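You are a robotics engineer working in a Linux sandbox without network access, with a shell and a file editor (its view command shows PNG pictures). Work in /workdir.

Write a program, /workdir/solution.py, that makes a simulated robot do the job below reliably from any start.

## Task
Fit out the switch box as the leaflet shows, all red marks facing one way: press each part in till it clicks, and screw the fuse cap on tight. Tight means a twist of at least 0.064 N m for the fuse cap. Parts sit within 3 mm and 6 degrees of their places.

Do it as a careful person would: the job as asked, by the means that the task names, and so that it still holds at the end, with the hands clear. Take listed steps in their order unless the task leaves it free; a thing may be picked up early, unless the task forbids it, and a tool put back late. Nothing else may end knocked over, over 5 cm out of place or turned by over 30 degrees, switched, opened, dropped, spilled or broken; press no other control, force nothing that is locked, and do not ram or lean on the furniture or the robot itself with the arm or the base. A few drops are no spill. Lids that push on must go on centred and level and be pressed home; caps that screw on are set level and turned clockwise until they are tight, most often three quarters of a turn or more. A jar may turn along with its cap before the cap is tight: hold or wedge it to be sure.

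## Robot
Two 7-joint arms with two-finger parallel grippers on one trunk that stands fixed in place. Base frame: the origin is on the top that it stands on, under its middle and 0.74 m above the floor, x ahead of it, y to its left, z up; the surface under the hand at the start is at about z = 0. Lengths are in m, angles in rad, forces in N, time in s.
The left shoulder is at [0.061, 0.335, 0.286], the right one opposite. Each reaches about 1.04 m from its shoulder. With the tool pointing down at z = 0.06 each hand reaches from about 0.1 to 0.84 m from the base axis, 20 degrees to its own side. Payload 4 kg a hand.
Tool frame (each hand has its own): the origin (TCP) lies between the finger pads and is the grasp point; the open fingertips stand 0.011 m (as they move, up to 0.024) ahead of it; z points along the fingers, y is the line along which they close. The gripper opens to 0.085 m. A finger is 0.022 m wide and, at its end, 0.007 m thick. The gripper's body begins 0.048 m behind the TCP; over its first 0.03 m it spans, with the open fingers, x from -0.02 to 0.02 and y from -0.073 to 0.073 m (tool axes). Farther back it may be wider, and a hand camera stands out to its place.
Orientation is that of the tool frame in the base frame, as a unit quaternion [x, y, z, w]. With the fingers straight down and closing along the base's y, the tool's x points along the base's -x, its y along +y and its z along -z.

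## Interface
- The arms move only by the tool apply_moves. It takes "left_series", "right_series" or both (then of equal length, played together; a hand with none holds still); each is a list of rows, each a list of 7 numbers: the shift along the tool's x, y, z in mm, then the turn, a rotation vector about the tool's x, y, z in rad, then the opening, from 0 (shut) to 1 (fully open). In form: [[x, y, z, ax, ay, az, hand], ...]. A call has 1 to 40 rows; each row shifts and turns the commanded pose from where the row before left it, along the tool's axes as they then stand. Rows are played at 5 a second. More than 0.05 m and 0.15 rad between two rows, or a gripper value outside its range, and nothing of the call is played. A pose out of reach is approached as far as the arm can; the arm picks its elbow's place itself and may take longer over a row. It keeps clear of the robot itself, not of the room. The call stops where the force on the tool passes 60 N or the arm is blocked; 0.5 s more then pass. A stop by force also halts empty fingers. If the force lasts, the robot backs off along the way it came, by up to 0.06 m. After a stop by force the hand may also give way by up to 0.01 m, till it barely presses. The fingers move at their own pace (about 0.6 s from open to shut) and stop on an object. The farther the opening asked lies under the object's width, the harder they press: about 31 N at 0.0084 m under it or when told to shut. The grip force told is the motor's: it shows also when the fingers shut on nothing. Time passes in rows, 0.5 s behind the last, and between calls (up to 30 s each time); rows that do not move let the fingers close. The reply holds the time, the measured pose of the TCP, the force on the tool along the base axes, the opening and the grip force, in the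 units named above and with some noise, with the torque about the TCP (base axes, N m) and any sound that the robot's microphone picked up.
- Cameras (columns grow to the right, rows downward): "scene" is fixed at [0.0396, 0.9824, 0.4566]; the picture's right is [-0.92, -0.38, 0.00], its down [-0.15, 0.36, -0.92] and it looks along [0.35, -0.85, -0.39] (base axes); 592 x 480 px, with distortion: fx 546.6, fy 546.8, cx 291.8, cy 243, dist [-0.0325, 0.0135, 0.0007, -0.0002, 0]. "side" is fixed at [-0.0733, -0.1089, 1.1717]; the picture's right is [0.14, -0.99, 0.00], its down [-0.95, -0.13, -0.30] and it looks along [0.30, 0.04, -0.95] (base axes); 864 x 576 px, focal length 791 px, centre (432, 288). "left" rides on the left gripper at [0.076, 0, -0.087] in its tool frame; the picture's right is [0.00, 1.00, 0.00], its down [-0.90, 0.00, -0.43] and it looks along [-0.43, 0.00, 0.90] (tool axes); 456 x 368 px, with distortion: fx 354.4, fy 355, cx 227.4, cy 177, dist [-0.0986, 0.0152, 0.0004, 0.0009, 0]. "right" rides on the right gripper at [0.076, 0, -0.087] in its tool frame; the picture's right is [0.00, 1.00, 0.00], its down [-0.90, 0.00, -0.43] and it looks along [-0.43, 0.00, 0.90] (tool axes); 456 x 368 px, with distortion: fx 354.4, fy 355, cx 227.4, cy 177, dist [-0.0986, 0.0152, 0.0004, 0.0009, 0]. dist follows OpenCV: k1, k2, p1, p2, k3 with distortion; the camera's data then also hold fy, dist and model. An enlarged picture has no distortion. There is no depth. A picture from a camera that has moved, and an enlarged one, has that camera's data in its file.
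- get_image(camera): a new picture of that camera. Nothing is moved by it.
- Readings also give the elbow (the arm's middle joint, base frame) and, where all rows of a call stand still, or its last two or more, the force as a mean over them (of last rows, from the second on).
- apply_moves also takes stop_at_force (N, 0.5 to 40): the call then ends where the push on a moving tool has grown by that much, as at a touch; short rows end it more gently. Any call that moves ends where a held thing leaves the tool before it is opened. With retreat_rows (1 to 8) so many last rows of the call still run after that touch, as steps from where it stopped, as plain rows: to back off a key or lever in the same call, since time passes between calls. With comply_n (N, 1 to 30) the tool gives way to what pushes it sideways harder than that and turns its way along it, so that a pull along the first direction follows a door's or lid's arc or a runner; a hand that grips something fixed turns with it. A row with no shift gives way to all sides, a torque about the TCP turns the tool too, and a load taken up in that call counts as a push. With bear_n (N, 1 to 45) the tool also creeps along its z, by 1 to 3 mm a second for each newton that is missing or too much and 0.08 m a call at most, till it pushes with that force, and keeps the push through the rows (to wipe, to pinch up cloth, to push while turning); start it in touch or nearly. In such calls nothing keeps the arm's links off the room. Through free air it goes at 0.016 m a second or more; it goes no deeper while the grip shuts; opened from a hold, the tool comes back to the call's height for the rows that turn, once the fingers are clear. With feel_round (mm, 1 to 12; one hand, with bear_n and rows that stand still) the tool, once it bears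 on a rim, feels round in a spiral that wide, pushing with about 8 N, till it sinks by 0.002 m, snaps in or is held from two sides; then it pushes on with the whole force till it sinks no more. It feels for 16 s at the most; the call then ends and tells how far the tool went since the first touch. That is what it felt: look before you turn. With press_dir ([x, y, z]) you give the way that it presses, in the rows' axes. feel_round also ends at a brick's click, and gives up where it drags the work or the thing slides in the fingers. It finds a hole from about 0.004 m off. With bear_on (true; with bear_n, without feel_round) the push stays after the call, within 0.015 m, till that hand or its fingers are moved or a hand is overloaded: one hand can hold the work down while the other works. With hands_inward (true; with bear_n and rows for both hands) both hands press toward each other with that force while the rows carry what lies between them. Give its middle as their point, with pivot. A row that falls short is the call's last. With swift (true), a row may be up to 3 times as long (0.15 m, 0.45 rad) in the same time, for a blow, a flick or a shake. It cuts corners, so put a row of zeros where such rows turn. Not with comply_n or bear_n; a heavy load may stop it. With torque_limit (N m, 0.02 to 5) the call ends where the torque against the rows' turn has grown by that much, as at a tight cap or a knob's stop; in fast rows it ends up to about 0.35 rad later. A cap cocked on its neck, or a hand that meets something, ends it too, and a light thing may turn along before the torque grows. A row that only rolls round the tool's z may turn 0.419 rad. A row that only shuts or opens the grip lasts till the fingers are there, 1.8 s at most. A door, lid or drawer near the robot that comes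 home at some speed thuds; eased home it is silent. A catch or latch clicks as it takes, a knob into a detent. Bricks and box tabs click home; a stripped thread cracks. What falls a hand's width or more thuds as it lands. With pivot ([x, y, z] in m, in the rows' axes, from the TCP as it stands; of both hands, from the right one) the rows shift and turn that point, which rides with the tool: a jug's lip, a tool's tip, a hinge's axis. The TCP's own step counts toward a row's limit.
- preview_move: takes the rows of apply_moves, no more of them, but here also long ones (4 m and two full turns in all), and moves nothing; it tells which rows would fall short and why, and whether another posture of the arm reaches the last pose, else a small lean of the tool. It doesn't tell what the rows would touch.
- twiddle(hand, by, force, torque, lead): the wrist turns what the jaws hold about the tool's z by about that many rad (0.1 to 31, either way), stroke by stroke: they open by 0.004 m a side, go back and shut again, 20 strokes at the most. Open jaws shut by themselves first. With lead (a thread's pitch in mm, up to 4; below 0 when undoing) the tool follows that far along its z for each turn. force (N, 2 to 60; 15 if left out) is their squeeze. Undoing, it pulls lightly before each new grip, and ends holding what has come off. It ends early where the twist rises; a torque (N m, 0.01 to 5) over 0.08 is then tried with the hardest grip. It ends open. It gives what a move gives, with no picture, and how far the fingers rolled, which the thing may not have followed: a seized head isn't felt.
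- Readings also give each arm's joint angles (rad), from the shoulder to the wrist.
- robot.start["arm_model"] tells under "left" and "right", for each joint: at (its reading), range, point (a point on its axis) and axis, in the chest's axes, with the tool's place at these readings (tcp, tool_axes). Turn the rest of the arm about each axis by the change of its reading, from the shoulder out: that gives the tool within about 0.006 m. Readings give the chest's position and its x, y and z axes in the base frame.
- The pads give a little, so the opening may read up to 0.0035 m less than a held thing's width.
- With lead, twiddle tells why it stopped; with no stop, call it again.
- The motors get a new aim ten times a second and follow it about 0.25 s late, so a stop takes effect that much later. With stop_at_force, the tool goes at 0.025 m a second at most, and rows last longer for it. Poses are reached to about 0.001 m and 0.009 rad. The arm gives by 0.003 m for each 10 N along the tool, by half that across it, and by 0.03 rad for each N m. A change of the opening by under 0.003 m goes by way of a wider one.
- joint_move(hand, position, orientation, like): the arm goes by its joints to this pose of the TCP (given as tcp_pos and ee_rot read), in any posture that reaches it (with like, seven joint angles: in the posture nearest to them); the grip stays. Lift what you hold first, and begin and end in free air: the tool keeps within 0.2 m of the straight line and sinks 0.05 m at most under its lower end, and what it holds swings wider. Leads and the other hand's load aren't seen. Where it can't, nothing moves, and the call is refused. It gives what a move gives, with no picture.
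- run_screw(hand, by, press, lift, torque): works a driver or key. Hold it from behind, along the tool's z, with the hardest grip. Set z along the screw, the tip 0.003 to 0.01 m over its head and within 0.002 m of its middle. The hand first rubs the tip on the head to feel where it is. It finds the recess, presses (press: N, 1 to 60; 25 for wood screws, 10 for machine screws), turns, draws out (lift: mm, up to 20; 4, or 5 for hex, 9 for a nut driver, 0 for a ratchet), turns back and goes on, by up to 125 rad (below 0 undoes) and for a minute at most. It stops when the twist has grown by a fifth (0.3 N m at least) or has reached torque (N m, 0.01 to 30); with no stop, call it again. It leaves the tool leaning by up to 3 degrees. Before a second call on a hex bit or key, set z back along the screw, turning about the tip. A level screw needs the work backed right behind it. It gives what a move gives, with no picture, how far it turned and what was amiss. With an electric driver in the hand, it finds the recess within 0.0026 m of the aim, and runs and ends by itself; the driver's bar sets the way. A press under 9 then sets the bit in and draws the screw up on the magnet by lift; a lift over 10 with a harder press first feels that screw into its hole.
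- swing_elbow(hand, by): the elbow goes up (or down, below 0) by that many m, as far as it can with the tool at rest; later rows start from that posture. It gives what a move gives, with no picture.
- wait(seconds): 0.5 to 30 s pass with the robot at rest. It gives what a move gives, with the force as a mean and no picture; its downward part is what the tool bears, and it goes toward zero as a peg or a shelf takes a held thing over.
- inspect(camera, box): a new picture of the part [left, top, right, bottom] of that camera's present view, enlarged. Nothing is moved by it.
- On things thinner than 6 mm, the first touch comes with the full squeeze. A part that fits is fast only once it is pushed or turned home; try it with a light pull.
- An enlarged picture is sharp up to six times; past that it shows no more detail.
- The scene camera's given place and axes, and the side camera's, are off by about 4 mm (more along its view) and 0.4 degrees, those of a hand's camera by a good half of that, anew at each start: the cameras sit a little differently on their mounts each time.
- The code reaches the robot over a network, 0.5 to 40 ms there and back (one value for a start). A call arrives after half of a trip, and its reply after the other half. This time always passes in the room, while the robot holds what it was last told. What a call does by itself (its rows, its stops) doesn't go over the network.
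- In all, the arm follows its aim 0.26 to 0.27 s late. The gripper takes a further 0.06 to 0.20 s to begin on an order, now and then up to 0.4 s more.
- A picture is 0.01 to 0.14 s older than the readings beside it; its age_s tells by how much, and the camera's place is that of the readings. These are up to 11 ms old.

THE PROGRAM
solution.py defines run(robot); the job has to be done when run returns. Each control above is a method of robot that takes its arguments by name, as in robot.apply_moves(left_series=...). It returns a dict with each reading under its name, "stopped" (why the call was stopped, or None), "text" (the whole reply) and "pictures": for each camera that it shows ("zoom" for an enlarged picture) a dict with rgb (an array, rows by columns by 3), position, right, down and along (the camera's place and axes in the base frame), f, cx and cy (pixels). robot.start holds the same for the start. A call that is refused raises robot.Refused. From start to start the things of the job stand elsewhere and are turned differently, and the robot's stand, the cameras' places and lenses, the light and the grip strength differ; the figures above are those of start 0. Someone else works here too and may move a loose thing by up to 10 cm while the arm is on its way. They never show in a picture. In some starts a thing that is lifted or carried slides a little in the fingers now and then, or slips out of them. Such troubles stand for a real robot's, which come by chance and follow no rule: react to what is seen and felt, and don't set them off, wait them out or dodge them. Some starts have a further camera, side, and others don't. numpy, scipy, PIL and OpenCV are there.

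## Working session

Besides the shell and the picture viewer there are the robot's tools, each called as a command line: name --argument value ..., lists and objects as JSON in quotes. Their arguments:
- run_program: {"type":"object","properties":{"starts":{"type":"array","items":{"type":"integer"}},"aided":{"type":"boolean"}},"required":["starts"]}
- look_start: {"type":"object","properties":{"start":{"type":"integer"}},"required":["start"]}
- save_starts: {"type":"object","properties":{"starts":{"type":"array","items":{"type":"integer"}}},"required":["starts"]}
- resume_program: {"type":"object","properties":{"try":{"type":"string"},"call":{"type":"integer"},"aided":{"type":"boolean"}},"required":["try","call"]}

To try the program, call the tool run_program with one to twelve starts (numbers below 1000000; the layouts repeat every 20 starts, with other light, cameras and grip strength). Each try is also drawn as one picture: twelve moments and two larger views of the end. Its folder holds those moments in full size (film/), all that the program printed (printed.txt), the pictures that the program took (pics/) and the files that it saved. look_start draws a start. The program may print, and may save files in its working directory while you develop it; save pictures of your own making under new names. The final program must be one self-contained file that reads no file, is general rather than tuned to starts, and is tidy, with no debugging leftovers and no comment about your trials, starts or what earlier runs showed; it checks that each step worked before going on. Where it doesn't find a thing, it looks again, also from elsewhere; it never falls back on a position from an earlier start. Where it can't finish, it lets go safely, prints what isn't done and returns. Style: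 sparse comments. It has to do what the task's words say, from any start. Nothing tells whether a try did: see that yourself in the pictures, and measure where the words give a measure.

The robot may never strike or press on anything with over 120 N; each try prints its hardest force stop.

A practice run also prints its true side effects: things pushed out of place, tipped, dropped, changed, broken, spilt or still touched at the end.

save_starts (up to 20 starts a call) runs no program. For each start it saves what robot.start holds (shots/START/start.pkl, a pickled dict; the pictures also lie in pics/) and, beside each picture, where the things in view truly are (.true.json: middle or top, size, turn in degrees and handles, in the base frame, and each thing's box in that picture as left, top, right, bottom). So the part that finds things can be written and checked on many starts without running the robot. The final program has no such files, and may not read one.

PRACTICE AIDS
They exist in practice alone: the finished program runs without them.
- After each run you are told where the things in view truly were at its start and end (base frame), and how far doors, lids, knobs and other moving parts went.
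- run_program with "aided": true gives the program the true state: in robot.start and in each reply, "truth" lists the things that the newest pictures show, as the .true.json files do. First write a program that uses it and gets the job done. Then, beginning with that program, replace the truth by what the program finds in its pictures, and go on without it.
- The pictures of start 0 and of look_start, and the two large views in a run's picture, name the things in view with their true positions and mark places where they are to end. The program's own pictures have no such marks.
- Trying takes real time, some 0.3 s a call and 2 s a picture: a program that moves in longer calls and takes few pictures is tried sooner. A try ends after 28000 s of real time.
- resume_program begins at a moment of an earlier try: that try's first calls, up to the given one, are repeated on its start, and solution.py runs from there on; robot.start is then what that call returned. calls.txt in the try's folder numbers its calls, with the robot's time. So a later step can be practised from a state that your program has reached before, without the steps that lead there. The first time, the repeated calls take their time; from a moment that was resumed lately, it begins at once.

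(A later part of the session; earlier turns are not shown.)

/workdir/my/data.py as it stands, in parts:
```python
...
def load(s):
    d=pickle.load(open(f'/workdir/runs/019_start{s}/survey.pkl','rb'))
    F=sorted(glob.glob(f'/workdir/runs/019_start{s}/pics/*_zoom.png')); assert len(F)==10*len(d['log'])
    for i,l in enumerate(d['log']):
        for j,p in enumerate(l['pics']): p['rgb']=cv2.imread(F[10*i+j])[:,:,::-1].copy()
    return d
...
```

```bash
cd /workdir && sed -n '/== pilot/,/== fuse holder/p' runs/022_start43/log.txt | cut -c1-210 | grep -v -e ' box ' -e plan; sed -n '/== frame/,/== fuse/p' runs/022_start43/log.txt | cut -c1-210 | grep -v -e ' box ' -e plan | head -60
```

```text
 101  229.0 == pilot lamp
 103  239.6 see pilot lamp mid [179.8  69.4  16.5] yaw 129.8 tilt 0.0 fit 0.72 v1 
 103  239.6 see pilot lamp mid [179.9  69.4  16.5] yaw 129.8 tilt 0.0 fit 0.82 v2 SURE
 103  239.6 examined pilot lamp -> [ 0.3  0.2 -0. ] [ 0.   0.  -0.1]
 107  246.5    apply r {'stop_at_force': 5} [179.6  69.5  44. ] F [-0.6, 0.7, -0.2] gap 0.0448 
 109  249.2 pick True gap 23.8
 111  251.5 held [ 0. -0.  0.] [-0.  0.  0.] fit 0.52 0.54 0.50 stay [-0.1 -0.   0.9] [-0.1 -0.   0. ] true [-0.2  0.5  0.5] t0
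 114  253.2 held [ 0. -0.  0.] [ 0.  0. -0.] fit 0.59 0.58 0.56 stay [ 0.1 -0.7 -1.2] [-2.4  0.   0. ] true [ 0.5  0.7 -2.5] t0
 116  254.3 over [-0.2  0.3 21.4] [ 0.2 -0.1  0.2]
 117  257.8    apply r {'stop_at_force': 5} [441.1 101.8  75.6] F [0.1, 0.2, -0.1] gap 0.0238 stopped in row 15 (right hand): the force on the tool changed by as much as was asked; the commanded pose now lies o
 118  259.5    apply r {'bear_n': 18} [441.5 101.8  70. ] F [-2.9, -3.2, 17.1] gap 0.0238 heard: snap
 118  259.5 in True [ 0.3 -0.8  2.2] [ 0.1 -0.2  0.2]
 120  261.6 eased [-1.  -1.7 14.5]
 124  265.1 seated True [-0.1  0.5 -1. ] [ 0.1 -0.   0.2] fit 0.79
 124  265.1 done pilot lamp clicks 1
 124  265.1 == narrow switch
 127  273.1 see narrow switch mid [266.2  26.4  17. ] yaw -56.2 tilt 0.0 fit 0.78 v1 
 127  273.1 see narrow switch mid [267.2  25.5  13.7] yaw -55.9 tilt 0.0 fit 0.85 v2 SURE
 127  273.1 examined narrow switch -> [ 0.3 -1.1 -3.3] [0. 0. 0.]
 131  280.5    apply r {'stop_at_force': 5} [267.6  26.   39.8] F [0.2, -0.2, -0.3] gap 0.0649 
 133  283.2 pick True gap 45.2
 135  285.5 held [-0. -0.  0.] [0. 0. 0.] fit 0.60 0.60 0.58 stay [ 0.1 -0.1  2.2] [-0.  -0.5  0. ] true [-0.3 -0.4  3.2] t0
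 138  287.2 held [0. 0. 0.] [-0.  0.  0.] fit 0.60 0.63 0.60 stay [ 0.1 -0.1  2.3] [ 0.  -0.2 -0. ] true [-0.8 -0.2  2.8] t0
 140  288.4 over [ 0.4 -0.  21.5] [ 0.1 -0.1  0.2]
 141  291.7    apply r {'stop_at_force': 5} [441.1  76.8  74.2] F [0.5, -2.1, -1.8] gap 0.0452 stopped in row 14 (right hand): the force on the tool changed by as much as was asked; the commanded pose now lies 
 142  293.4    apply r {'bear_n': 18} [441.2  76.8  64.1] F [-2.9, -8.6, 16.5] gap 0.0452 heard: snap
 142  293.4 in True [ 0.3  0.8 -2.9] [ 0.1 -0.1  0. ]
 144  295.5 eased [-0.8 -4.8 11.2]
 148  299.0 seated True [-0.2  0.2 -0.7] [-0.   0.1  0.4] fit 0.61
 148  299.0 done narrow switch clicks 2
 148  299.0 == three-pin socket
 151  305.9 see three-pin socket mid [472.1 370.8  19. ] yaw 42.3 tilt 0.0 fit 0.95 v1 SURE
 151  305.9 examined three-pin socket -> [0.2 0.1 0. ] [-0. -0.  0.]
 155  311.1    apply l {'stop_at_force': 5} [471.8 369.8  47.2] F [-0.2, 0.1, -0.5] gap 0.0653 
 157  313.8 pick True gap 44.8
 159  319.1 held [ 0. -0. -0.] [0. 0. 0.] fit 0.69 0.71 0.53 stay [0.1 0.1 1.9] [-0.  -0.6  0. ] true [-1.5 -0.4  0.1] t0
 162  320.8 held [-0.  0. -0.] [-0. -0.  0.] fit 0.72 0.72 0.56 stay [0.  0.1 2. ] [-0.  -0.1  0. ] true [-0.9 -0.3 -0. ] t0
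 164  322.0 over [ 0.2 -0.  20.9] [ 0.1 -0.2 -0.2]
 165  323.8    apply l {'stop_at_force': 5} [440.4  40.8  83.8] F [-0.2, 0.0, 1.4] gap 0.0448 stopped in row 7 (left hand): the force on the tool changed by as much as was asked; the commanded pose now lies on 
 166  326.5    apply l {'bear_n': 18, 'feel_round': 3} [440.   40.   67.2] F [-0.1, -1.4, 0.1] gap 0.0448 the left tool went since the first touch: [-0.0003, -0.0004, -0.0007] / heard: snap / stopped in row 6 (
 166  326.5 in True [0.8 0.1 0.1] [ 0.2  0.  -0.1]
 168  328.6 eased [-0.4  0.8  1.9]
 172  331.9 seated True [0.4 0.1 1.2] [ 0.  -0.1  0.1] fit 0.94
 172  331.9 done three-pin socket clicks 3
 172  331.9 == fan regulator
 175  338.0 see fan regulator mid [237.8 552.7  20.5] yaw -155.6 tilt 0.0 fit 0.97 v1 SURE
 175  338.0 examined fan regulator -> [-0.1  0.1  0. ] [-0.  0. -0.]
 179  343.2    apply l {'stop_at_force': 5} [238.3 553.6  42.5] F [-0.8, -0.2, -0.2] gap 0.0651 
 181  345.9 pick True gap 45.2
 183  354.5 held [0. 0. 0.] [-0. -0. -0.] fit 0.64 0.66 0.50 stay [-0.3 -0.1 -1.5] [-0.   0.9  0. ] true [ 1.1  0.1 -3.2] t2
 186  356.2 held [ 0. -0. -0.] [-0.  0.  0.] fit 0.64 0.71 0.58 stay [ 0.2 -0.1 -1.2] [ 0.  -0.6  0. ] true [ 1.2  0.1 -3.3] t2
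 188  357.4 over [ 0.5 -0.2 21. ] [-0.1 -0.1  0.2]
 189  361.6    apply l {'stop_at_force': 5} [438.7  -8.2  70.3] F [-0.1, 2.4, -1.0] gap 0.0447 heard: snap / stopped in row 17 (left hand): the force on the tool changed by as much as was asked; the commanded p
 189  361.6 in True [-0.2  0.   3.5] [-0.2 -0.5  0.1]
 191  363.6 eased [-2.2  3.1  3.2]
 195  367.5 seated True [-0.8  0.   0.6] [0.  0.2 0.2] fit 0.83
 195  367.5 done fan regulator clicks 4
 195  367.5 == fuse holder
 294  508.9 == frame
 298  515.0 see frame mid [ 471.2 -229.2   15.9] yaw -89.8 tilt 0.0 fit 0.79 v1 SURE
 298  515.0 examined frame -> [-0.6  0.5 -0. ] [-0. -0. -0.]
 302  520.0    apply l {'stop_at_force': 5} [ 469.6 -229.2   33.2] F [0.5, -0.5, 0.4] gap 0.0729 
 304  522.5 pick True gap 58.7
 306  526.1 held [ 0. -0. -0.] [0. 0. 0.] fit 0.81 0.81 0.76 stay [-0.1 -0.2  0.3] [-0.  1.  0.] true [ 0.5 -0.4  0.8] t0
 309  527.9 held [-0. -0.  0.] [0. 0. 0.] fit 0.85 0.85 0.80 stay [-0.1  0.1 -0. ] [0.  0.9 0.2] true [1.3 0.1 0.3] t0
 311  529.2 over [-0.   0.  15.2] [-0.1  0.2  0. ]
 312  532.2    apply l {'stop_at_force': 5} [439.6  40.   65.5] F [-1.4, -0.5, 0.8] gap 0.0587 
 313  533.9    apply l {'bear_n': 18} [439.8  39.5  64.6] F [-3.8, 3.4, 17.6] gap 0.0587 
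 314  535.6    apply l {'bear_n': 25} [440.1  39.3  62.9] F [-6.5, 4.8, 24.1] gap 0.0587 
 314  535.6 in True [ 0.7 -0.1 -1.9] [-0.1 -0.   0. ]
 317  537.6 held [-0.1 -0.3 -2.1] [ 0.  -1.  -0.1] fit 0.80 0.80 0.74 stay [-0.1  0.3  2.1] [0.  1.  0.1] true [ 1.  -0.4 -0.2] t0
 320  539.5 held [-0. -0. -0.] [-0. -0. -0.] fit 0.78 0.79 0.78 stay [-0.  -0.2 -0.1] [0.  0.1 0.2] true [ 1.  -0.1  0.1] t1
 322  540.8 over [ 0.1  0.2 15. ] [-0.   0.2 -0. ]
 323  543.8    apply l {'stop_at_force': 5} [439.5  39.5  63.6] F [0.4, 0.7, 1.6] gap 0.0587 
 324  545.5    apply l {'bear_n': 18} [439.6  39.4  62.6] F [-3.9, 3.6, 17.3] gap 0.0587 
 325  547.2    apply l {'bear_n': 25} [440.1  39.1  61.9] F [-6.6, 4.8, 24.8] gap 0.0587 
 325  547.2 in True [ 0.9  0.3 -0.8] [0.  0.1 0.1]
 328  549.2 held [ 0.  0. -0.] [-0. -0. -0.] fit 0.76 0.76 0.71 stay [-0.1 -0.2  1. ] [-0.   0.9  0.1] true [ 0.5 -0.1  0.9] t0
 331  551.0 held [0. 0. 0.] [-0. -0.  0.] fit 0.77 0.75 0.76 stay [-0.1 -0.5  0.4] [-0.   1.2  0.1] true [ 0.3 -0.6  0.4] t0
 333  552.3 over [-0.2 -0.2 15.1] [-0.   0.2 -0.1]
 334  555.2    apply l {'stop_at_force': 5} [439.8  39.6  62.3] F [0.5, -0.6, -0.1] gap 0.0587 
 335  557.0    apply l {'bear_n': 18} [440.3  39.4  61.8] F [-3.3, 3.7, 17.3] gap 0.0587 
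 336  558.7    apply l {'bear_n': 25} [440.5  39.4  61.6] F [-5.0, 5.1, 24.2] gap 0.0587 
 336  558.7 in True [ 0.5  0.8 -1.1] [0.1 0.2 0.1]
 338  560.8 eased [-1.5  3.2 21. ]
 342  564.4 seated True [-0.2  0.5  0.2] [ 0.  -0.4  0.1] fit 0.83
 342  564.4 done frame clicks 8
 342  564.4 PRESS frame
 348  572.3    apply l {'stop_at_force': 4} [440.4  40.2  73.4] F [-1.7, -0.6, 2.5] gap 0.0501 
 349  573.8    apply l {'bear_n': 15} [441.2  40.1  72.6] F [-2.0, 1.1, 15.3] gap 0.0513 
 350  575.4    apply l {'bear_n': 30} [441.9  39.9  71.8] F [-4.3, 4.7, 29.7] gap 0.0533 
 351  576.3    apply l  [441.4  38.8  80.9] F [1.0, -0.3, 3.9] gap 0.05 stopped in row 3 (left hand): the held thing left the tool; the commanded pose is now the measured one
 352  577.5 PRESS three-pin socket
 357  584.7    apply l {'stop_at_force': 4} [440.4  40.1  76.9] F [0.5, -0.1, 1.6] gap 0.0369 stopped in row 17 (left hand): the force on the tool changed by as much as was asked; the commanded pose now lies on
 358  586.2    apply l {'bear_n': 15} [441.1  39.8  76.6] F [-3.1, 4.1, 16.6] gap 0.0383 
 359  587.7    apply l {'bear_n': 30} [441.6  39.7  76.4] F [-5.0, 6.5, 29.7] gap 0.0392 
 360  588.6    apply l  [441.5  38.6  81.2] F [0.5, -0.4, 0.3] gap 0.0366 stopped in row 2 (left hand): the held thing left the tool; the commanded pose is now the measured one
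 361  589.8 PRESS narrow switch
 365  596.0    apply l {'stop_at_force': 4} [440.4  77.4  77. ] F [-0.4, -0.2, 2.2] gap 0.0371 
 366  597.5    apply l {'bear_n': 15} [440.8  77.4  76.6] F [-1.6, 1.8, 13.4] gap 0.038 
 367  599.1    apply l {'bear_n': 30} [441.5  77.1  76.1] F [-5.1, 4.3, 29.6] gap 0.0394 
 368  600.0    apply l  [441.1  77.7  79.1] F [0.7, 0.1, 0.9] gap 0.0369 stopped in row 2 (left hand): the held thing left the tool; the commanded pose is now the measured one
 369  601.1 PRESS fan regulator
 373  607.6    apply l {'stop_at_force': 4} [439.2 -10.9  76.9] F [-2.2, 0.5, 2.9] gap 0.037 
 374  609.2    apply l {'bear_n': 15} [439.7 -11.   76.6] F [-4.4, 3.5, 15.4] gap 0.038 
 375  610.7    apply l {'bear_n': 30} [439.9 -11.1  76.3] F [-5.4, 7.6, 29.0] gap 0.0397 
 376  611.7    apply l  [440.  -10.6  82.3] F [1.2, -1.0, 2.3] gap 0.0369 stopped in row 3 (left hand): the held thing left the tool; the commanded pose is now the measured one
 377  612.8 PRESS pilot lamp
 381  619.6    apply l {'stop_at_force': 4} [442.5 101.6  76.9] F [0.2, 0.1, 0.8] gap 0.0369 stopped in row 17 (left hand): the force on the tool changed by as much as was asked; the commanded pose now lies on 
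 382  621.2    apply l {'bear_n': 15} [442.9 101.6  76.5] F [-1.2, 3.2, 13.2] gap 0.0377 
 383  622.7    apply l {'bear_n': 30} [443.6 101.5  76. ] F [-5.4, 4.4, 29.6] gap 0.0392 
 384  623.6    apply l  [443.8 102.1  84.5] F [0.7, -1.2, 1.7] gap 0.0369 stopped in row 3 (left hand): the held thing left the tool; the commanded pose is now the measured one
 385  624.8 == frame
 389  630.0 see frame mid [ 386.1 -229.1   16. ] yaw -89.8 tilt 0.0 fit 0.82 v1 SURE
 389  630.0 examined frame -> [-0.4  0.2 -0. ] [-0.  -0.   0.1]
 393  635.0    apply l {'stop_at_force': 5} [ 386.1 -228.3   34.1] F [-0.3, 0.7, -0.2] gap 0.0793 
 395  637.5 pick True gap 58.7
 397  640.8 held [ 0.  0. -0.] [ 0. -0.  0.] fit 0.84 0.84 0.78 stay [-0.1  0.3  0.3] [ 0.1  0.9 -0.1] true [ 1.1 -0.2  0.8] t0
```

```bash
cd /workdir && for s in 40 45 49 41 44; do echo "--- $s"; sed -n '/== frame/,/== fuse$/p' runs/022_start$s/log.txt | cut -c1-190 | grep -v -e ' box ' -e plan -e examined -e 'pick T' -e '==' -e 'held' -e eased | sed 's/stopped in row.*//; s/the [a-z]* tool went since the first touch/went/; s/apply //' | head -24; done
```

```text
--- 40
 310  559.0 see frame mid [ 466.3 -269.3   16. ] yaw 90.9 tilt 0.0 fit 0.79 v1 SURE
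 314  564.8    r {'stop_at_force': 5} [ 465.8 -269.6   33.3] F [0.4, -0.3, -0.8] gap 0.0802 
 323  573.2 over [ 0.2 -0.1 14.3] [ 0.2 -0.1 -0.1]
 324  575.0    r {'stop_at_force': 5} [395.7 -32.3  75.3] F [-0.8, 0.6, -1.9] gap 0.0585 
 325  579.5    r {'bear_n': 18, 'feel_round': 3} [394.8 -31.5  64.6] F [-1.7, 1.3, 2.2] gap 0.0585 went: [-0.0008, 0.0007, 0.0001] / heard: pop, sn
 326  581.3    r {'bear_n': 25} [394.8 -31.6  64.3] F [-7.1, -3.0, 24.7] gap 0.0585 
 326  581.3 in True [-1.  -1.5 -0.3] [-0.1  0.2  0.1]
 327  582.6    r  [394.8 -31.2 136.2] F [-0.6, -0.1, -1.0] gap 0.0585 heard: pop
 334  586.7 over [ 0.2 -0.1 14.9] [-0.1 -0.1  0.1]
 335  589.7    r {'stop_at_force': 5} [395.4 -32.3  65.2] F [-1.1, 0.1, 3.6] gap 0.0585 
 336  591.4    r {'bear_n': 18} [395.2 -32.1  64.1] F [-6.5, -2.0, 19.8] gap 0.0585 heard: snap
 336  591.4 in True [-0.8 -0.4  0.4] [-0.1 -0.2  0.1]
 342  597.0 seated True [0.5 0.  0.2] [0.4 0.5 0.1] fit 0.88
 342  597.0 done frame clicks 9
 346  601.6 see frame mid [ 381.3 -272.3   15.9] yaw -89.0 tilt 0.0 fit 0.81 v1 SURE
 350  606.7    r {'stop_at_force': 5} [ 381.  -272.7   33.5] F [0.6, -1.1, -0.6] gap 0.0802 
 359  615.7 over [-0.1  0.3 14.2] [-0.   0.1  0. ]
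 360  618.6    r {'stop_at_force': 5} [311.2 -29.9  66.1] F [-1.3, -0.5, 0.4] gap 0.0591 
 361  620.4    r {'bear_n': 18} [311.  -30.2  64.8] F [-4.0, -5.8, 17.6] gap 0.0591 heard: snap
 361  620.4 in True [ 0.9 -0.6 -0.4] [ 0.2 -0.1  0. ]
 367  626.0 seated True [ 0.6 -0.2 -0.9] [0.1 0.1 0.1] fit 0.84
 367  626.0 done frame clicks 10
--- 45
 291  481.8 see frame mid [ 452.4 -217.2   16. ] yaw -86.5 tilt 0.0 fit 0.84 v1 SURE
 295  486.8    l {'stop_at_force': 5} [ 453.5 -216.8   33.6] F [0.1, 0.6, 0.2] gap 0.0733 
 304  495.3 over [-0.8 -0.2 14.4] [0.1 0.  0.1]
 305  498.2    l {'stop_at_force': 5} [450.7  60.1  66.8] F [-1.7, -0.3, 0.9] gap 0.0592 
 306  500.0    l {'bear_n': 18} [451.   59.7  64. ] F [-6.8, 3.5, 18.0] gap 0.0592 heard: pop, snap
 307  501.7    l {'bear_n': 25} [451.   59.1  61.3] F [-9.5, 3.2, 26.9] gap 0.059 
 307  501.7 in False [ 0.5  0.  -5. ] [-0.  -0.1  0.3]
 308  502.9    l  [453.   61.  137.2] F [0.1, -0.4, 0.2] gap 0.059 heard: pop
 315  506.8 over [-0.1 -0.  14.2] [ 0.2  0.2 -0. ]
 316  509.7    l {'stop_at_force': 5} [450.7  60.2  62.6] F [-0.6, 0.6, -0.1] gap 0.059 
 317  511.5    l {'bear_n': 18} [450.5  59.7  61.3] F [-6.6, 3.3, 18.1] gap 0.059 heard: snap
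 317  511.5 in True [-0.1 -0.1 -0.5] [-0.  0. -0.]
 318  512.6    l  [450.9  60.3 137. ] F [-0.8, -0.1, 0.3] gap 0.059 heard: pop
 325  516.5 over [-0.4  0.4 14.2] [0.1 0.1 0. ]
 326  519.4    l {'stop_at_force': 5} [450.6  60.5  62.2] F [0.0, -0.9, 2.7] gap 0.059 
 327  521.2    l {'bear_n': 18} [450.4  60.   61.3] F [-4.6, 1.6, 18.5] gap 0.059 heard: snap
 327  521.2 in True [-0.2 -0.3 -0.6] [-0.  0.  0.]
 333  526.7 seated True [ 0.7 -0.6  0.4] [0.2 0.  0.1] fit 0.96
 333  526.7 done frame clicks 9
 337  531.4 see frame mid [ 367.8 -222.5   16. ] yaw -86.5 tilt 0.0 fit 0.85 v1 SURE
 341  536.4    l {'stop_at_force': 5} [ 368.  -221.9   33.4] F [0.3, -0.6, 0.1] gap 0.0791 
 350  545.0 over [-0.3  0.3 14.1] [-0.   0.   0.2]
 351  546.8    l {'stop_at_force': 5} [367.3  55.2  75.8] F [0.1, -0.1, 0.2] gap 0.0587 
 352  549.4    l {'bear_n': 18, 'feel_round': 3} [366.3  55.6  64. ] F [-0.7, 0.3, 1.3] gap 0.0587 went: [-0.0008, 0.0006, -0.0116] / heard: snap / 
--- 49
 285  461.3 see frame mid [ 471.4 -230.6   16. ] yaw -89.6 tilt 0.0 fit 0.76 v1 
 285  461.3 see frame mid [ 471.5 -229.5   16. ] yaw -89.7 tilt 0.0 fit 0.82 v2 SURE
 289  467.1    r {'stop_at_force': 5} [ 471.9 -229.9   33.2] F [0.1, -0.3, -0.4] gap 0.0729 
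 298  475.4 over [ 0.3 -0.1 13.8] [ 0.   0.2 -0.2]
 299  478.3    r {'stop_at_force': 5} [300.9  63.5  64.6] F [-0.4, 0.1, 0.0] gap 0.0593 
 300  480.0    r {'bear_n': 18} [301.   63.8  64.4] F [-3.1, -5.0, 18.5] gap 0.0593 
 301  481.7    r {'bear_n': 25} [301.   63.9  63.6] F [-3.9, -5.5, 23.1] gap 0.0593 
 301  481.7 in True [-0.7  0.3 -1.1] [ 0.1  0.4 -0.3]
 309  486.7 over [-0.2 -0.1 14.7] [ 0.   0.2 -0. ]
 310  489.6    r {'stop_at_force': 5} [301.1  63.2  65.3] F [-0.7, 0.8, 0.2] gap 0.0589 
 311  491.4    r {'bear_n': 18} [301.   63.3  63.7] F [-2.5, -3.5, 16.7] gap 0.0589 
 312  493.1    r {'bear_n': 25} [301.   63.6  63.4] F [-3.7, -4.7, 24.8] gap 0.0589 
 312  493.1 in True [-0.3  0.2 -1.5] [0.1 0.4 0.1]
 320  498.1 over [ 0.4  0.2 14.2] [-0.  -0.2 -0. ]
 321  500.8    r {'stop_at_force': 5} [301.2  63.5  65. ] F [-1.0, -0.5, 0.4] gap 0.0589 
 322  502.5    r {'bear_n': 18} [301.   63.9  63.5] F [-3.8, -5.8, 19.1] gap 0.0589 
 323  504.2    r {'bear_n': 25} [301.   64.   63.4] F [-4.7, -5.8, 24.5] gap 0.0589 
 323  504.2 in True [-0.2  0.1 -1.6] [-0.1  0.1 -0. ]
 329  509.9 seated True [ 0.9  0.8 -0.1] [-0.2  0.4  0.1] fit 0.84
 329  509.9 done frame clicks 8
 329  509.9 PRESS frame
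 335  518.1    r {'stop_at_force': 4} [301.3  63.5  73.4] F [-0.6, 0.4, -0.5] gap 0.05 
 336  519.7    r {'bear_n': 15} [302.   63.8  72.7] F [-2.0, -4.0, 14.5] gap 0.0512 
 337  521.2    r {'bear_n': 30} [302.3  63.9  72.2] F [-1.8, -8.5, 30.4] gap 0.0532 heard: pop, snap
--- 41
 278  461.9 see frame mid [ 385.1 -181.1   15.9] yaw -89.9 tilt 0.0 fit 0.81 v1 SURE
 282  467.2    r {'stop_at_force': 5} [ 385.4 -181.3   34. ] F [0.4, -0.4, -0.5] gap 0.079 
 291  475.2 over [-0.5 -0.3 15.1] [0.2 0.  0.2]
 292  478.2    r {'stop_at_force': 5} [444.3  77.4  68.1] F [0.8, -1.2, -0.5] gap 0.059 
 293  479.9    r {'bear_n': 18} [444.2  77.1  65. ] F [-3.8, -5.0, 17.9] gap 0.059 heard: snap
 293  479.9 in True [-0.1  0.  -2.4] [ 0.  -0.1  0.1]
 299  485.7 seated True [0.2 0.  0.3] [0.3 0.4 0.4] fit 0.91
 299  485.7 done frame clicks 9
 303  489.6 see frame mid [ 470.1 -179.    16. ] yaw -89.9 tilt 0.0 fit 0.78 v1 SURE
 307  494.9    r {'stop_at_force': 5} [ 470.  -179.1   33.8] F [-0.6, -0.3, -0.5] gap 0.0728 
 316  503.0 over [ 0.3 -0.3 14.7] [ 0.  -0.2 -0.1]
 317  505.9    r {'stop_at_force': 5} [359.8  74.7  71.4] F [2.8, 0.5, 1.6] gap 0.0586 
 318  507.7    r {'bear_n': 18} [360.2  75.4  65.2] F [-0.6, -2.7, 18.1] gap 0.0586 heard: snap
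 318  507.7 in True [-1.2  0.8 -5.2] [-0.1 -0.1 -0.1]
 324  513.4 seated True [ 0.7  0.1 -0.4] [ 0.1  0.3 -0.2] fit 0.89
 324  513.4 done frame clicks 10
--- 44
 351  589.5 see frame mid [ 442.8 -234.5   16. ] yaw -84.9 tilt 0.0 fit 0.73 v1 
 351  589.5 see frame mid [ 443.5 -234.1   16. ] yaw -84.7 tilt 0.0 fit 0.70 v3 SURE
 352  589.5 pick False gap 85.4
 353  597.2 visit left [ 442.8 -234.5   16. ] 0.3
 354  597.2 see frame mid [ 442.5 -234.5   16. ] yaw -84.9 tilt 0.0 fit 0.76 v1 
 354  597.2 see frame mid [ 442.7 -234.5   15.9] yaw -84.9 tilt 0.0 fit 0.74 v2 SURE
 358  605.5 see frame mid [ 358.1 -242.2   16. ] yaw -85.0 tilt 0.0 fit 0.75 v1 
 358  605.5 see frame mid [ 358.2 -241.4   16. ] yaw -84.8 tilt 0.0 fit 0.74 v3 SURE
 362  612.6    l {'stop_at_force': 5} [ 357.9 -241.6   34.7] F [0.5, 0.3, -0.1] gap 0.0793 
 371  622.0 over [ 0.1 -0.2 15.1] [-0.2 -0.1 -0.1]
 372  625.2    l {'stop_at_force': 5} [236.1  35.5  65.9] F [-1.3, 0.3, -1.7] gap 0.0586 heard: snap / 
 372  625.2 in True [-0.1 -0.1  0.5] [-0.2  0.1 -0.1]
 378  630.2 seated True [ 0.8 -0.1 -0.3] [-0.6  0.5 -0. ] fit 0.76
 378  630.2 done frame clicks 9
 382  642.7 see frame mid [ 442.6 -234.    16. ] yaw -84.9 tilt 0.0 fit 0.71 v1 
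 382  642.7 see frame mid [ 442.7 -234.5   15.9] yaw -84.9 tilt 0.0 fit 0.72 v3 SURE
 386  649.4    l {'stop_at_force': 5} [ 442.9 -234.2   33.4] F [-0.5, 0.0, -0.4] gap 0.0732 
 395  665.8 over [ 0.3 -0.  15.4] [ 0.  -0.2  0. ]
 396  669.3    l {'stop_at_force': 5} [317.6  16.6  64.6] F [0.2, 3.8, -1.0] gap 0.0591 heard: snap / 
 396  669.3 in True [1.6 0.5 0.3] [-0.1 -0.1  0.1]
 402  674.7 seated True [ 0.8  0.1 -0.2] [-0.2  0.5 -0.1] fit 0.72
 402  674.7 done frame clicks 10
```

```bash
cd /workdir && cat > my/t32.py <<'P'
import sys,pickle,re,numpy as np
np.set_printoptions(precision=2,suppress=True)
first=True
for s in (40,41,42,43,44,45,46,47,49):
    run=f'022_start{s}'
    start,calls=pickle.load(open(f'runs/{run}/rec.pkl','rb'))
    for l in open(f'runs/{run}/log.txt'):
        if 'done frame' in l or 'done knob' in l:
            n=int(l.split()[0]); tr=calls[n-1][2].get('truth',[])
            if first: print(tr[0]); first=False
            box=[t for t in tr if t['name']=='switch box']
            if not box: continue
            box=box[0]; a=np.radians(box['yaw'] if 'yaw' in box else box['turn']); R=np.array([[np.cos(a),-np.sin(a),0],[np.sin(a),np.cos(a),0],[0,0,1]])
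            for t in tr:
                if t['name']=='trim frame' and t['centre'][2]>0.03: print(s,n,(np.array(t['centre'])-box['centre'])@R*1000+[0,8,0],t.get('yaw',t.get('turn')),np.degrees(a),t.get('tilt'))
P
python3 my/t32.py
```

```text
{'name': 'cartridge fuse', 'centre': [0.272, -0.378, 0.02], 'size': [0.006, 0.006, 0.032], 'yaw': -89.0, 'tilt': 0, 'foot_top_z': [0.004, 0.036]}
40 342 [-0.19 42.01 26.  ] -92.0 -92.0 0
40 367 [  0.75 -42.    26.  ] -92.0 -92.0 0
40 367 [ 0.81 42.05 26.  ] -92.0 -92.0 0
40 422 [  0.75 -42.    26.  ] -92.0 -92.0 0
40 422 [ 0.81 42.05 26.  ] -92.0 -92.0 0
41 299 [ 0.19 42.01 26.  ] -88.0 -88.0 0
41 324 [ 0.19 42.01 26.  ] -88.0 -88.0 0
41 324 [  0.25 -42.04  26.  ] -88.0 -88.0 0
41 379 [ 0.19 42.01 26.  ] -88.0 -88.0 0
41 379 [  0.25 -42.04  26.  ] -88.0 -88.0 0
42 1081 [-0.22 42.06 26.  ] 3.0 -177.0 0
42 1136 [-0.22 42.06 26.  ] 3.0 -177.0 0
42 1136 [ -0.62 -42.04  26.  ] -177.0 -177.0 0
43 342 [ 0.41 42.01 26.  ] -91.0 -91.0 0
43 433 [ -1.13 -42.03  26.  ] -91.0 -91.0 0
43 433 [ 0.41 42.01 26.  ] -91.0 -91.0 0
43 532 [ -0.13 -42.01  26.  ] -91.0 -91.0 0
43 532 [ 0.41 42.01 26.  ] -91.0 -91.0 0
44 378 [-0.22 41.96 26.  ] -104.0 76.0 0
44 402 [-0.22 41.96 26.  ] -104.0 76.0 0
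44 402 [ -0.03 -41.48  26.  ] 76.0 76.0 0
44 459 [-0.22 41.96 26.  ] -104.0 76.0 0
44 459 [ -0.03 -41.48  26.  ] 76.0 76.0 0
45 333 [ 0.38 42.06 26.  ] -87.0 -86.0 0
45 358 [  0.5  -42.16  26.  ] -86.0 -86.0 0
45 358 [ 0.38 42.06 26.  ] -87.0 -86.0 0
46 360 [-0.31 42.71 26.  ] 139.0 -42.0 0
46 385 [-1.05 42.04 26.  ] 139.0 -42.0 0
46 385 [  0.23 -41.58  26.  ] 138.0 -42.0 0
46 441 [-1.05 42.04 26.  ] 139.0 -42.0 0
46 441 [  0.23 -41.58  26.  ] 138.0 -42.0 0
47 329 [ 0.22 41.96 26.  ] 14.0 14.0 0
47 353 [ 0.22 41.96 26.  ] 14.0 14.0 0
47 353 [ -0.21 -42.45  26.  ] 13.0 14.0 0
47 415 [ 0.22 41.96 26.  ] 14.0 14.0 0
47 415 [ -0.21 -42.45  26.  ] 13.0 14.0 0
49 329 [ 0.67 43.12 26.  ] -84.0 -84.0 0
49 364 [ -0.15 -41.25  26.  ] -84.0 -84.0 0
49 364 [ 0.57 42.13 26.  ] -84.0 -84.0 0
49 419 [ -0.25 -42.25  26.  ] -84.0 -84.0 0
49 419 [ 0.47 41.13 26.  ] -84.0 -84.0 0
```

```bash
cd /workdir && cat > my/t33.py <<'P'
import sys,pickle,re,numpy as np,collections
np.set_printoptions(precision=2,suppress=True)
acc=collections.defaultdict(list)
for s in (40,41,42,43,44,45,46,47,49):
    run=f'022_start{s}'
    start,calls=pickle.load(open(f'runs/{run}/rec.pkl','rb'))
    last={}
    for name,k,r in calls:
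        if isinstance(r,dict) and r.get('truth'):
            m=[t for t in r['truth'] if 'module' in t['name'] and .035<t['centre'][2]<.047]
            b=[t for t in r['truth'] if t['name']=='switch box']
            if len(m)==8 and b: last=m,b[0]
    m,b=last
    P=np.array([t['centre'][:2] for t in m])*1000; c=np.array(b['centre'][:2])*1000
    a=np.radians(b['yaw'])
    for _ in range(3):
        R=np.array([[np.cos(a),-np.sin(a)],[np.sin(a),np.cos(a)]]); Q=(P-c)@R+[0,8]
        N=np.array([[min((-62.5,-37.5,0,50),key=lambda x:abs(x-q[0])),42.2*np.sign(q[1])] for q in Q])
        d=Q-Q.mean(0); n=N-N.mean(0); a+=np.sum(n[:,0]*d[:,1]-n[:,1]*d[:,0])/np.sum(n*n)
    for q,n in zip(Q-Q.mean(0)+N.mean(0),N): acc[tuple(n)].append(q)
    acc['mean'].append(Q.mean(0)-N.mean(0))
for k,v in acc.items(): print(k,np.mean(v,0),np.std(v,0))
P
python3 my/t33.py; grep -h seated runs/022_start4[0134679]/log.txt | python3 -c "
import sys,re,numpy as np
np.set_printoptions(precision=2,suppress=True)
V=[np.array(re.findall(r'\[([^\]]*)\]',l)[0].split(),float) for l in sys.stdin if 'True' in l]
V=np.array(V).reshape(7,15,3); print(np.c_[np.median(V,0),V.std(0)])"
```

```text
(np.float64(-62.5), np.float64(42.2)) [-62.42  42.28] [0.32 0.45]
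(np.float64(-37.5), np.float64(42.2)) [-37.61  42.1 ] [0.24 0.33]
(np.float64(0.0), np.float64(42.2)) [ 0.06 41.89] [0.24 0.22]
(np.float64(50.0), np.float64(42.2)) [49.93 42.05] [0.27 0.26]
(np.float64(-62.5), np.float64(-42.2)) [-62.52 -42.21] [0.27 0.32]
(np.float64(-37.5), np.float64(-42.2)) [-37.6  -42.03] [0.21 0.21]
(np.float64(0.0), np.float64(-42.2)) [  0.17 -42.11] [0.25 0.28]
(np.float64(50.0), np.float64(-42.2)) [ 49.99 -41.97] [0.22 0.23]
mean [-0.08  0.1 ] [0.32 0.28]
[[-0.2   0.3  -0.7   0.32  0.44  0.29]
 [-0.2   0.2  -0.6   0.27  0.48  0.27]
 [ 0.4  -0.2   0.8   0.34  0.24  0.39]
 [-0.2  -0.2   0.    0.32  0.2   0.42]
 [-0.1   0.4  -0.2   0.13  0.31  0.46]
 [ 0.    0.1  -0.7   0.25  0.36  0.24]
 [ 0.1   0.5  -0.1   0.35  0.23  0.29]
 [ 0.    0.2  -0.2   0.19  0.23  0.34]
 [ 0.5   0.    0.2   0.35  0.35  0.64]
 [ 0.5   0.1  -0.1   0.45  0.21  0.59]
 [-0.1   0.   -0.3   0.11  0.23  0.28]
 [ 0.   -0.1   0.9   0.24  0.22  0.47]
 [-0.3   0.3  -0.4   0.49  0.37  0.32]
 [-0.1  -0.1  -0.4   0.56  0.26  0.14]
 [ 0.   -0.1   0.4   0.29  0.33  0.42]]
```

```bash
cd /workdir && python3 - <<'P'
import pickle
start,calls=pickle.load(open('runs/022_start48/rec.pkl','rb'))
for n in (192,193,194,195,196):
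    name,k,r=calls[n-1]
    print(n,name,{a:(b if 'series' not in a else len(b)) for a,b in k.items() if a!='like'},r['t'],r['left_tcp_pos'],r['left_finger_gap'],r['left_grasp_force'],r['stopped'],[l for l in r['text'].splitlines() if 'heard' in l],[(t['centre'],t['tilt']) for t in r.get('truth',[]) if 'regulator m' in t['name']])
P
sed -n '/ 254  440.0 == fan/,$p' runs/022_start48/log.txt | cut -c1-200 | grep -v -e ' see ' | head -70
```

```text
192 apply_moves {'left_series': 10, 'stop_at_force': 5} 336.5 [0.414, 0.1266, 0.0469] 0.0655 0.0 None [] [([0.414, 0.127, 0.025], 0)]
193 apply_moves {'left_series': 1} 337.6 [0.4141, 0.1266, 0.0478] 0.0453 21.8 None [] [([0.414, 0.126, 0.025], 0)]
194 apply_moves {'left_series': 5} 339.3 [0.4124, 0.1267, 0.1702] 0.035 0.0 None [] [([0.418, 0.227, 0.025], 168)]
195 joint_move {'hand': 'right', 'position': [0.20057859952571633, -0.5488824560500531, 0.32569999999999993], 'orientation': [0.8775825618903726, -0.47942553860420306, 0.0, 0.0]} 340.1 [0.4125, 0.1268, 0.1698] 0.035 0.0 stopped (left hand): the held thing left the tool; the commanded pose is now the measured one [] [([0.41, 0.234, 0.023], 152)]
196 joint_move {'hand': 'right', 'position': [0.20057859952571633, -0.5488824560500531, 0.32569999999999993], 'orientation': [0.8775825618903726, -0.47942553860420306, 0.0, 0.0]} 341.0 [0.4125, 0.1267, 0.1698] 0.035 0.0 None [] [([0.41, 0.234, 0.023], 152)]
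 254  440.0 == fan regulator
 254  440.0 plan direct None
 254  440.0 plan STAGE None
 254  440.0 plan STAGE right cost 3.7 lean 105 goal [445.5 -14.5  22.5]
 257  453.5 examined fan regulator -> [-0.3 -0.1  0.2] [-0.2  0.6  0.1]
 261  461.6    apply r {'stop_at_force': 5} [418.8 222.3  30. ] F [0.6, 0.2, -0.4] gap 0.0572 
 263  464.1 pick True gap 49.1
 266  470.9 held [ 0. -0.  0.] [ 0.  0. -0.] fit 0.68 0.68 0.68 stay [-0.2  1.2 -0. ] [0.3 0.  0. ] true [-0.2 -0.5 -1.2] t90
 268  476.1    apply r {'stop_at_force': 2.5} [459.7  -0.8  38.9] F [-0.6, 0.6, 0.9] gap 0.0491 stopped in row 13 (right hand): the force on the tool changed by as much as was asked; the commanded pos
 271  479.5 == fan regulator
 271  479.5 plan direct None
 271  479.5 plan STAGE left cost 3.5 lean 60 goal [420. 180.   4.]
 276  491.7 examined fan regulator -> [-0.4 -1.5 -3.7] [-6.   0.5  0.3]
 277  491.7 pick False gap 85.2
 278  494.0 == fan regulator
 280  499.2 visit right [ 248. -520.    0.] 0.34
 285  505.8 visit right [  52. -432.    0.] 0.34
 288  509.6 visit right [ 308. -552.    0.] 0.34
 291  518.0 visit left [640. 476.   0.] 0.34
 296  532.6 visit right [ 640. -612.    0.] 0.34
 300  540.5 visit right [ 24. 136.   0.] 0.34
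 305  553.9 visit left [ 12. 444.   0.] 0.34
 310  563.9 visit left [700. 264.   0.] 0.34
 312  568.6 visit left [  -4. -264.    0.] 0.34
 315  575.9 visit left [388. 536.   0.] 0.34
 319  587.7 visit right [ 536. -660.    0.] 0.34
 322  594.9 visit right [ 96. -48.   0.] 0.34
 325  606.0 visit right [  -8. -660.    0.] 0.34
 328  612.6 visit right [224. 152.   0.] 0.34
 330  614.6 visit right [512.  88.   0.] 0.34
 332  617.7 visit right [ -8. 204.   0.] 0.34
 336  631.4 visit left [ 60. 412.   0.] 0.34
 341  638.9 visit right [  52. -412.    0.] 0.34
 346  647.6 visit right [ 244. -636.    0.] 0.34
 350  651.4 visit right [  68. -576.    0.] 0.34
 353  655.2 visit right [ 208. -476.    0.] 0.34
 359  666.6 visit right [ 88. 164.   0.] 0.34
 362  670.3 visit right [148. -32.   0.] 0.34
 365  672.7 visit right [ 112. -212.    0.] 0.34
 370  676.8 visit right [ 268. -204.    0.] 0.34
 373  683.8 visit left [320. 456.   0.] 0.34
 377  687.5 visit left [464. 300.   0.] 0.34
 387  699.0 visit left [532.7 293.3  11.4] 0.25
 388  699.0 examined fuse -> [-6.9 -9.9 33.1] [-97.5  38.1 -15.3]
 391  708.2 visit left [533.6 280.9  17.2] 0.25
 392  708.2 examined fuse -> GONE
 395  714.6 visit left [328. 132.   0.] 0.34
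 400  720.8 visit left [480. -40.   0.] 0.34
 402  722.8 visit left [ 484. -172.    0.] 0.34
 405  730.0 visit left [ 482.3 -174.5   30.5] 0.25
 406  730.0 examined night lamp -> [ 0.6 -0.1  0. ] [-0.  -0.   0.1]
 411  743.9 visit right [ 471.3 -331.3   16. ] 0.3
 412  743.9 examined frame -> [ 1.2 -0.7  0. ] [-0.  -0.  -0.1]
 415  747.3 visit right [ 532. -464.    0.] 0.34
 419  752.8 visit right [ 492. -544.    0.] 0.34
 428  764.0 visit right [453.1  -5.   24.7] 0.25
 429  764.0 examined wide switch -> [-2.4 -3.2  0. ] [0.1 0.2 1.5]
 430  764.0 seek ['fuse'] 12 parts
 430  764.0 plan direct None
 430  764.0 plan STAGE right cost 2.9 lean 60 goal [420. 180.   4.]
 434  775.8 examined fan regulator -> [-0.1 -0.3 -0. ] [-0.  0. -1.]
 438  785.0    apply r {'stop_at_force': 5} [465.2   4.6  37.6] F [0.6, -1.4, 0.2] gap 0.0688 
 440  787.7 pick True gap 48.7
 440  787.7 TROUBLE no clear way
 440  787.7 TROUBLE no clear way
 440  787.7 TROUBLE no clear way
 440  787.7 TROUBLE no clear way
 440  787.7 TROUBLE no clear way
 440  787.7 TROUBLE no clear way
 440  787.7 TROUBLE no clear way
```

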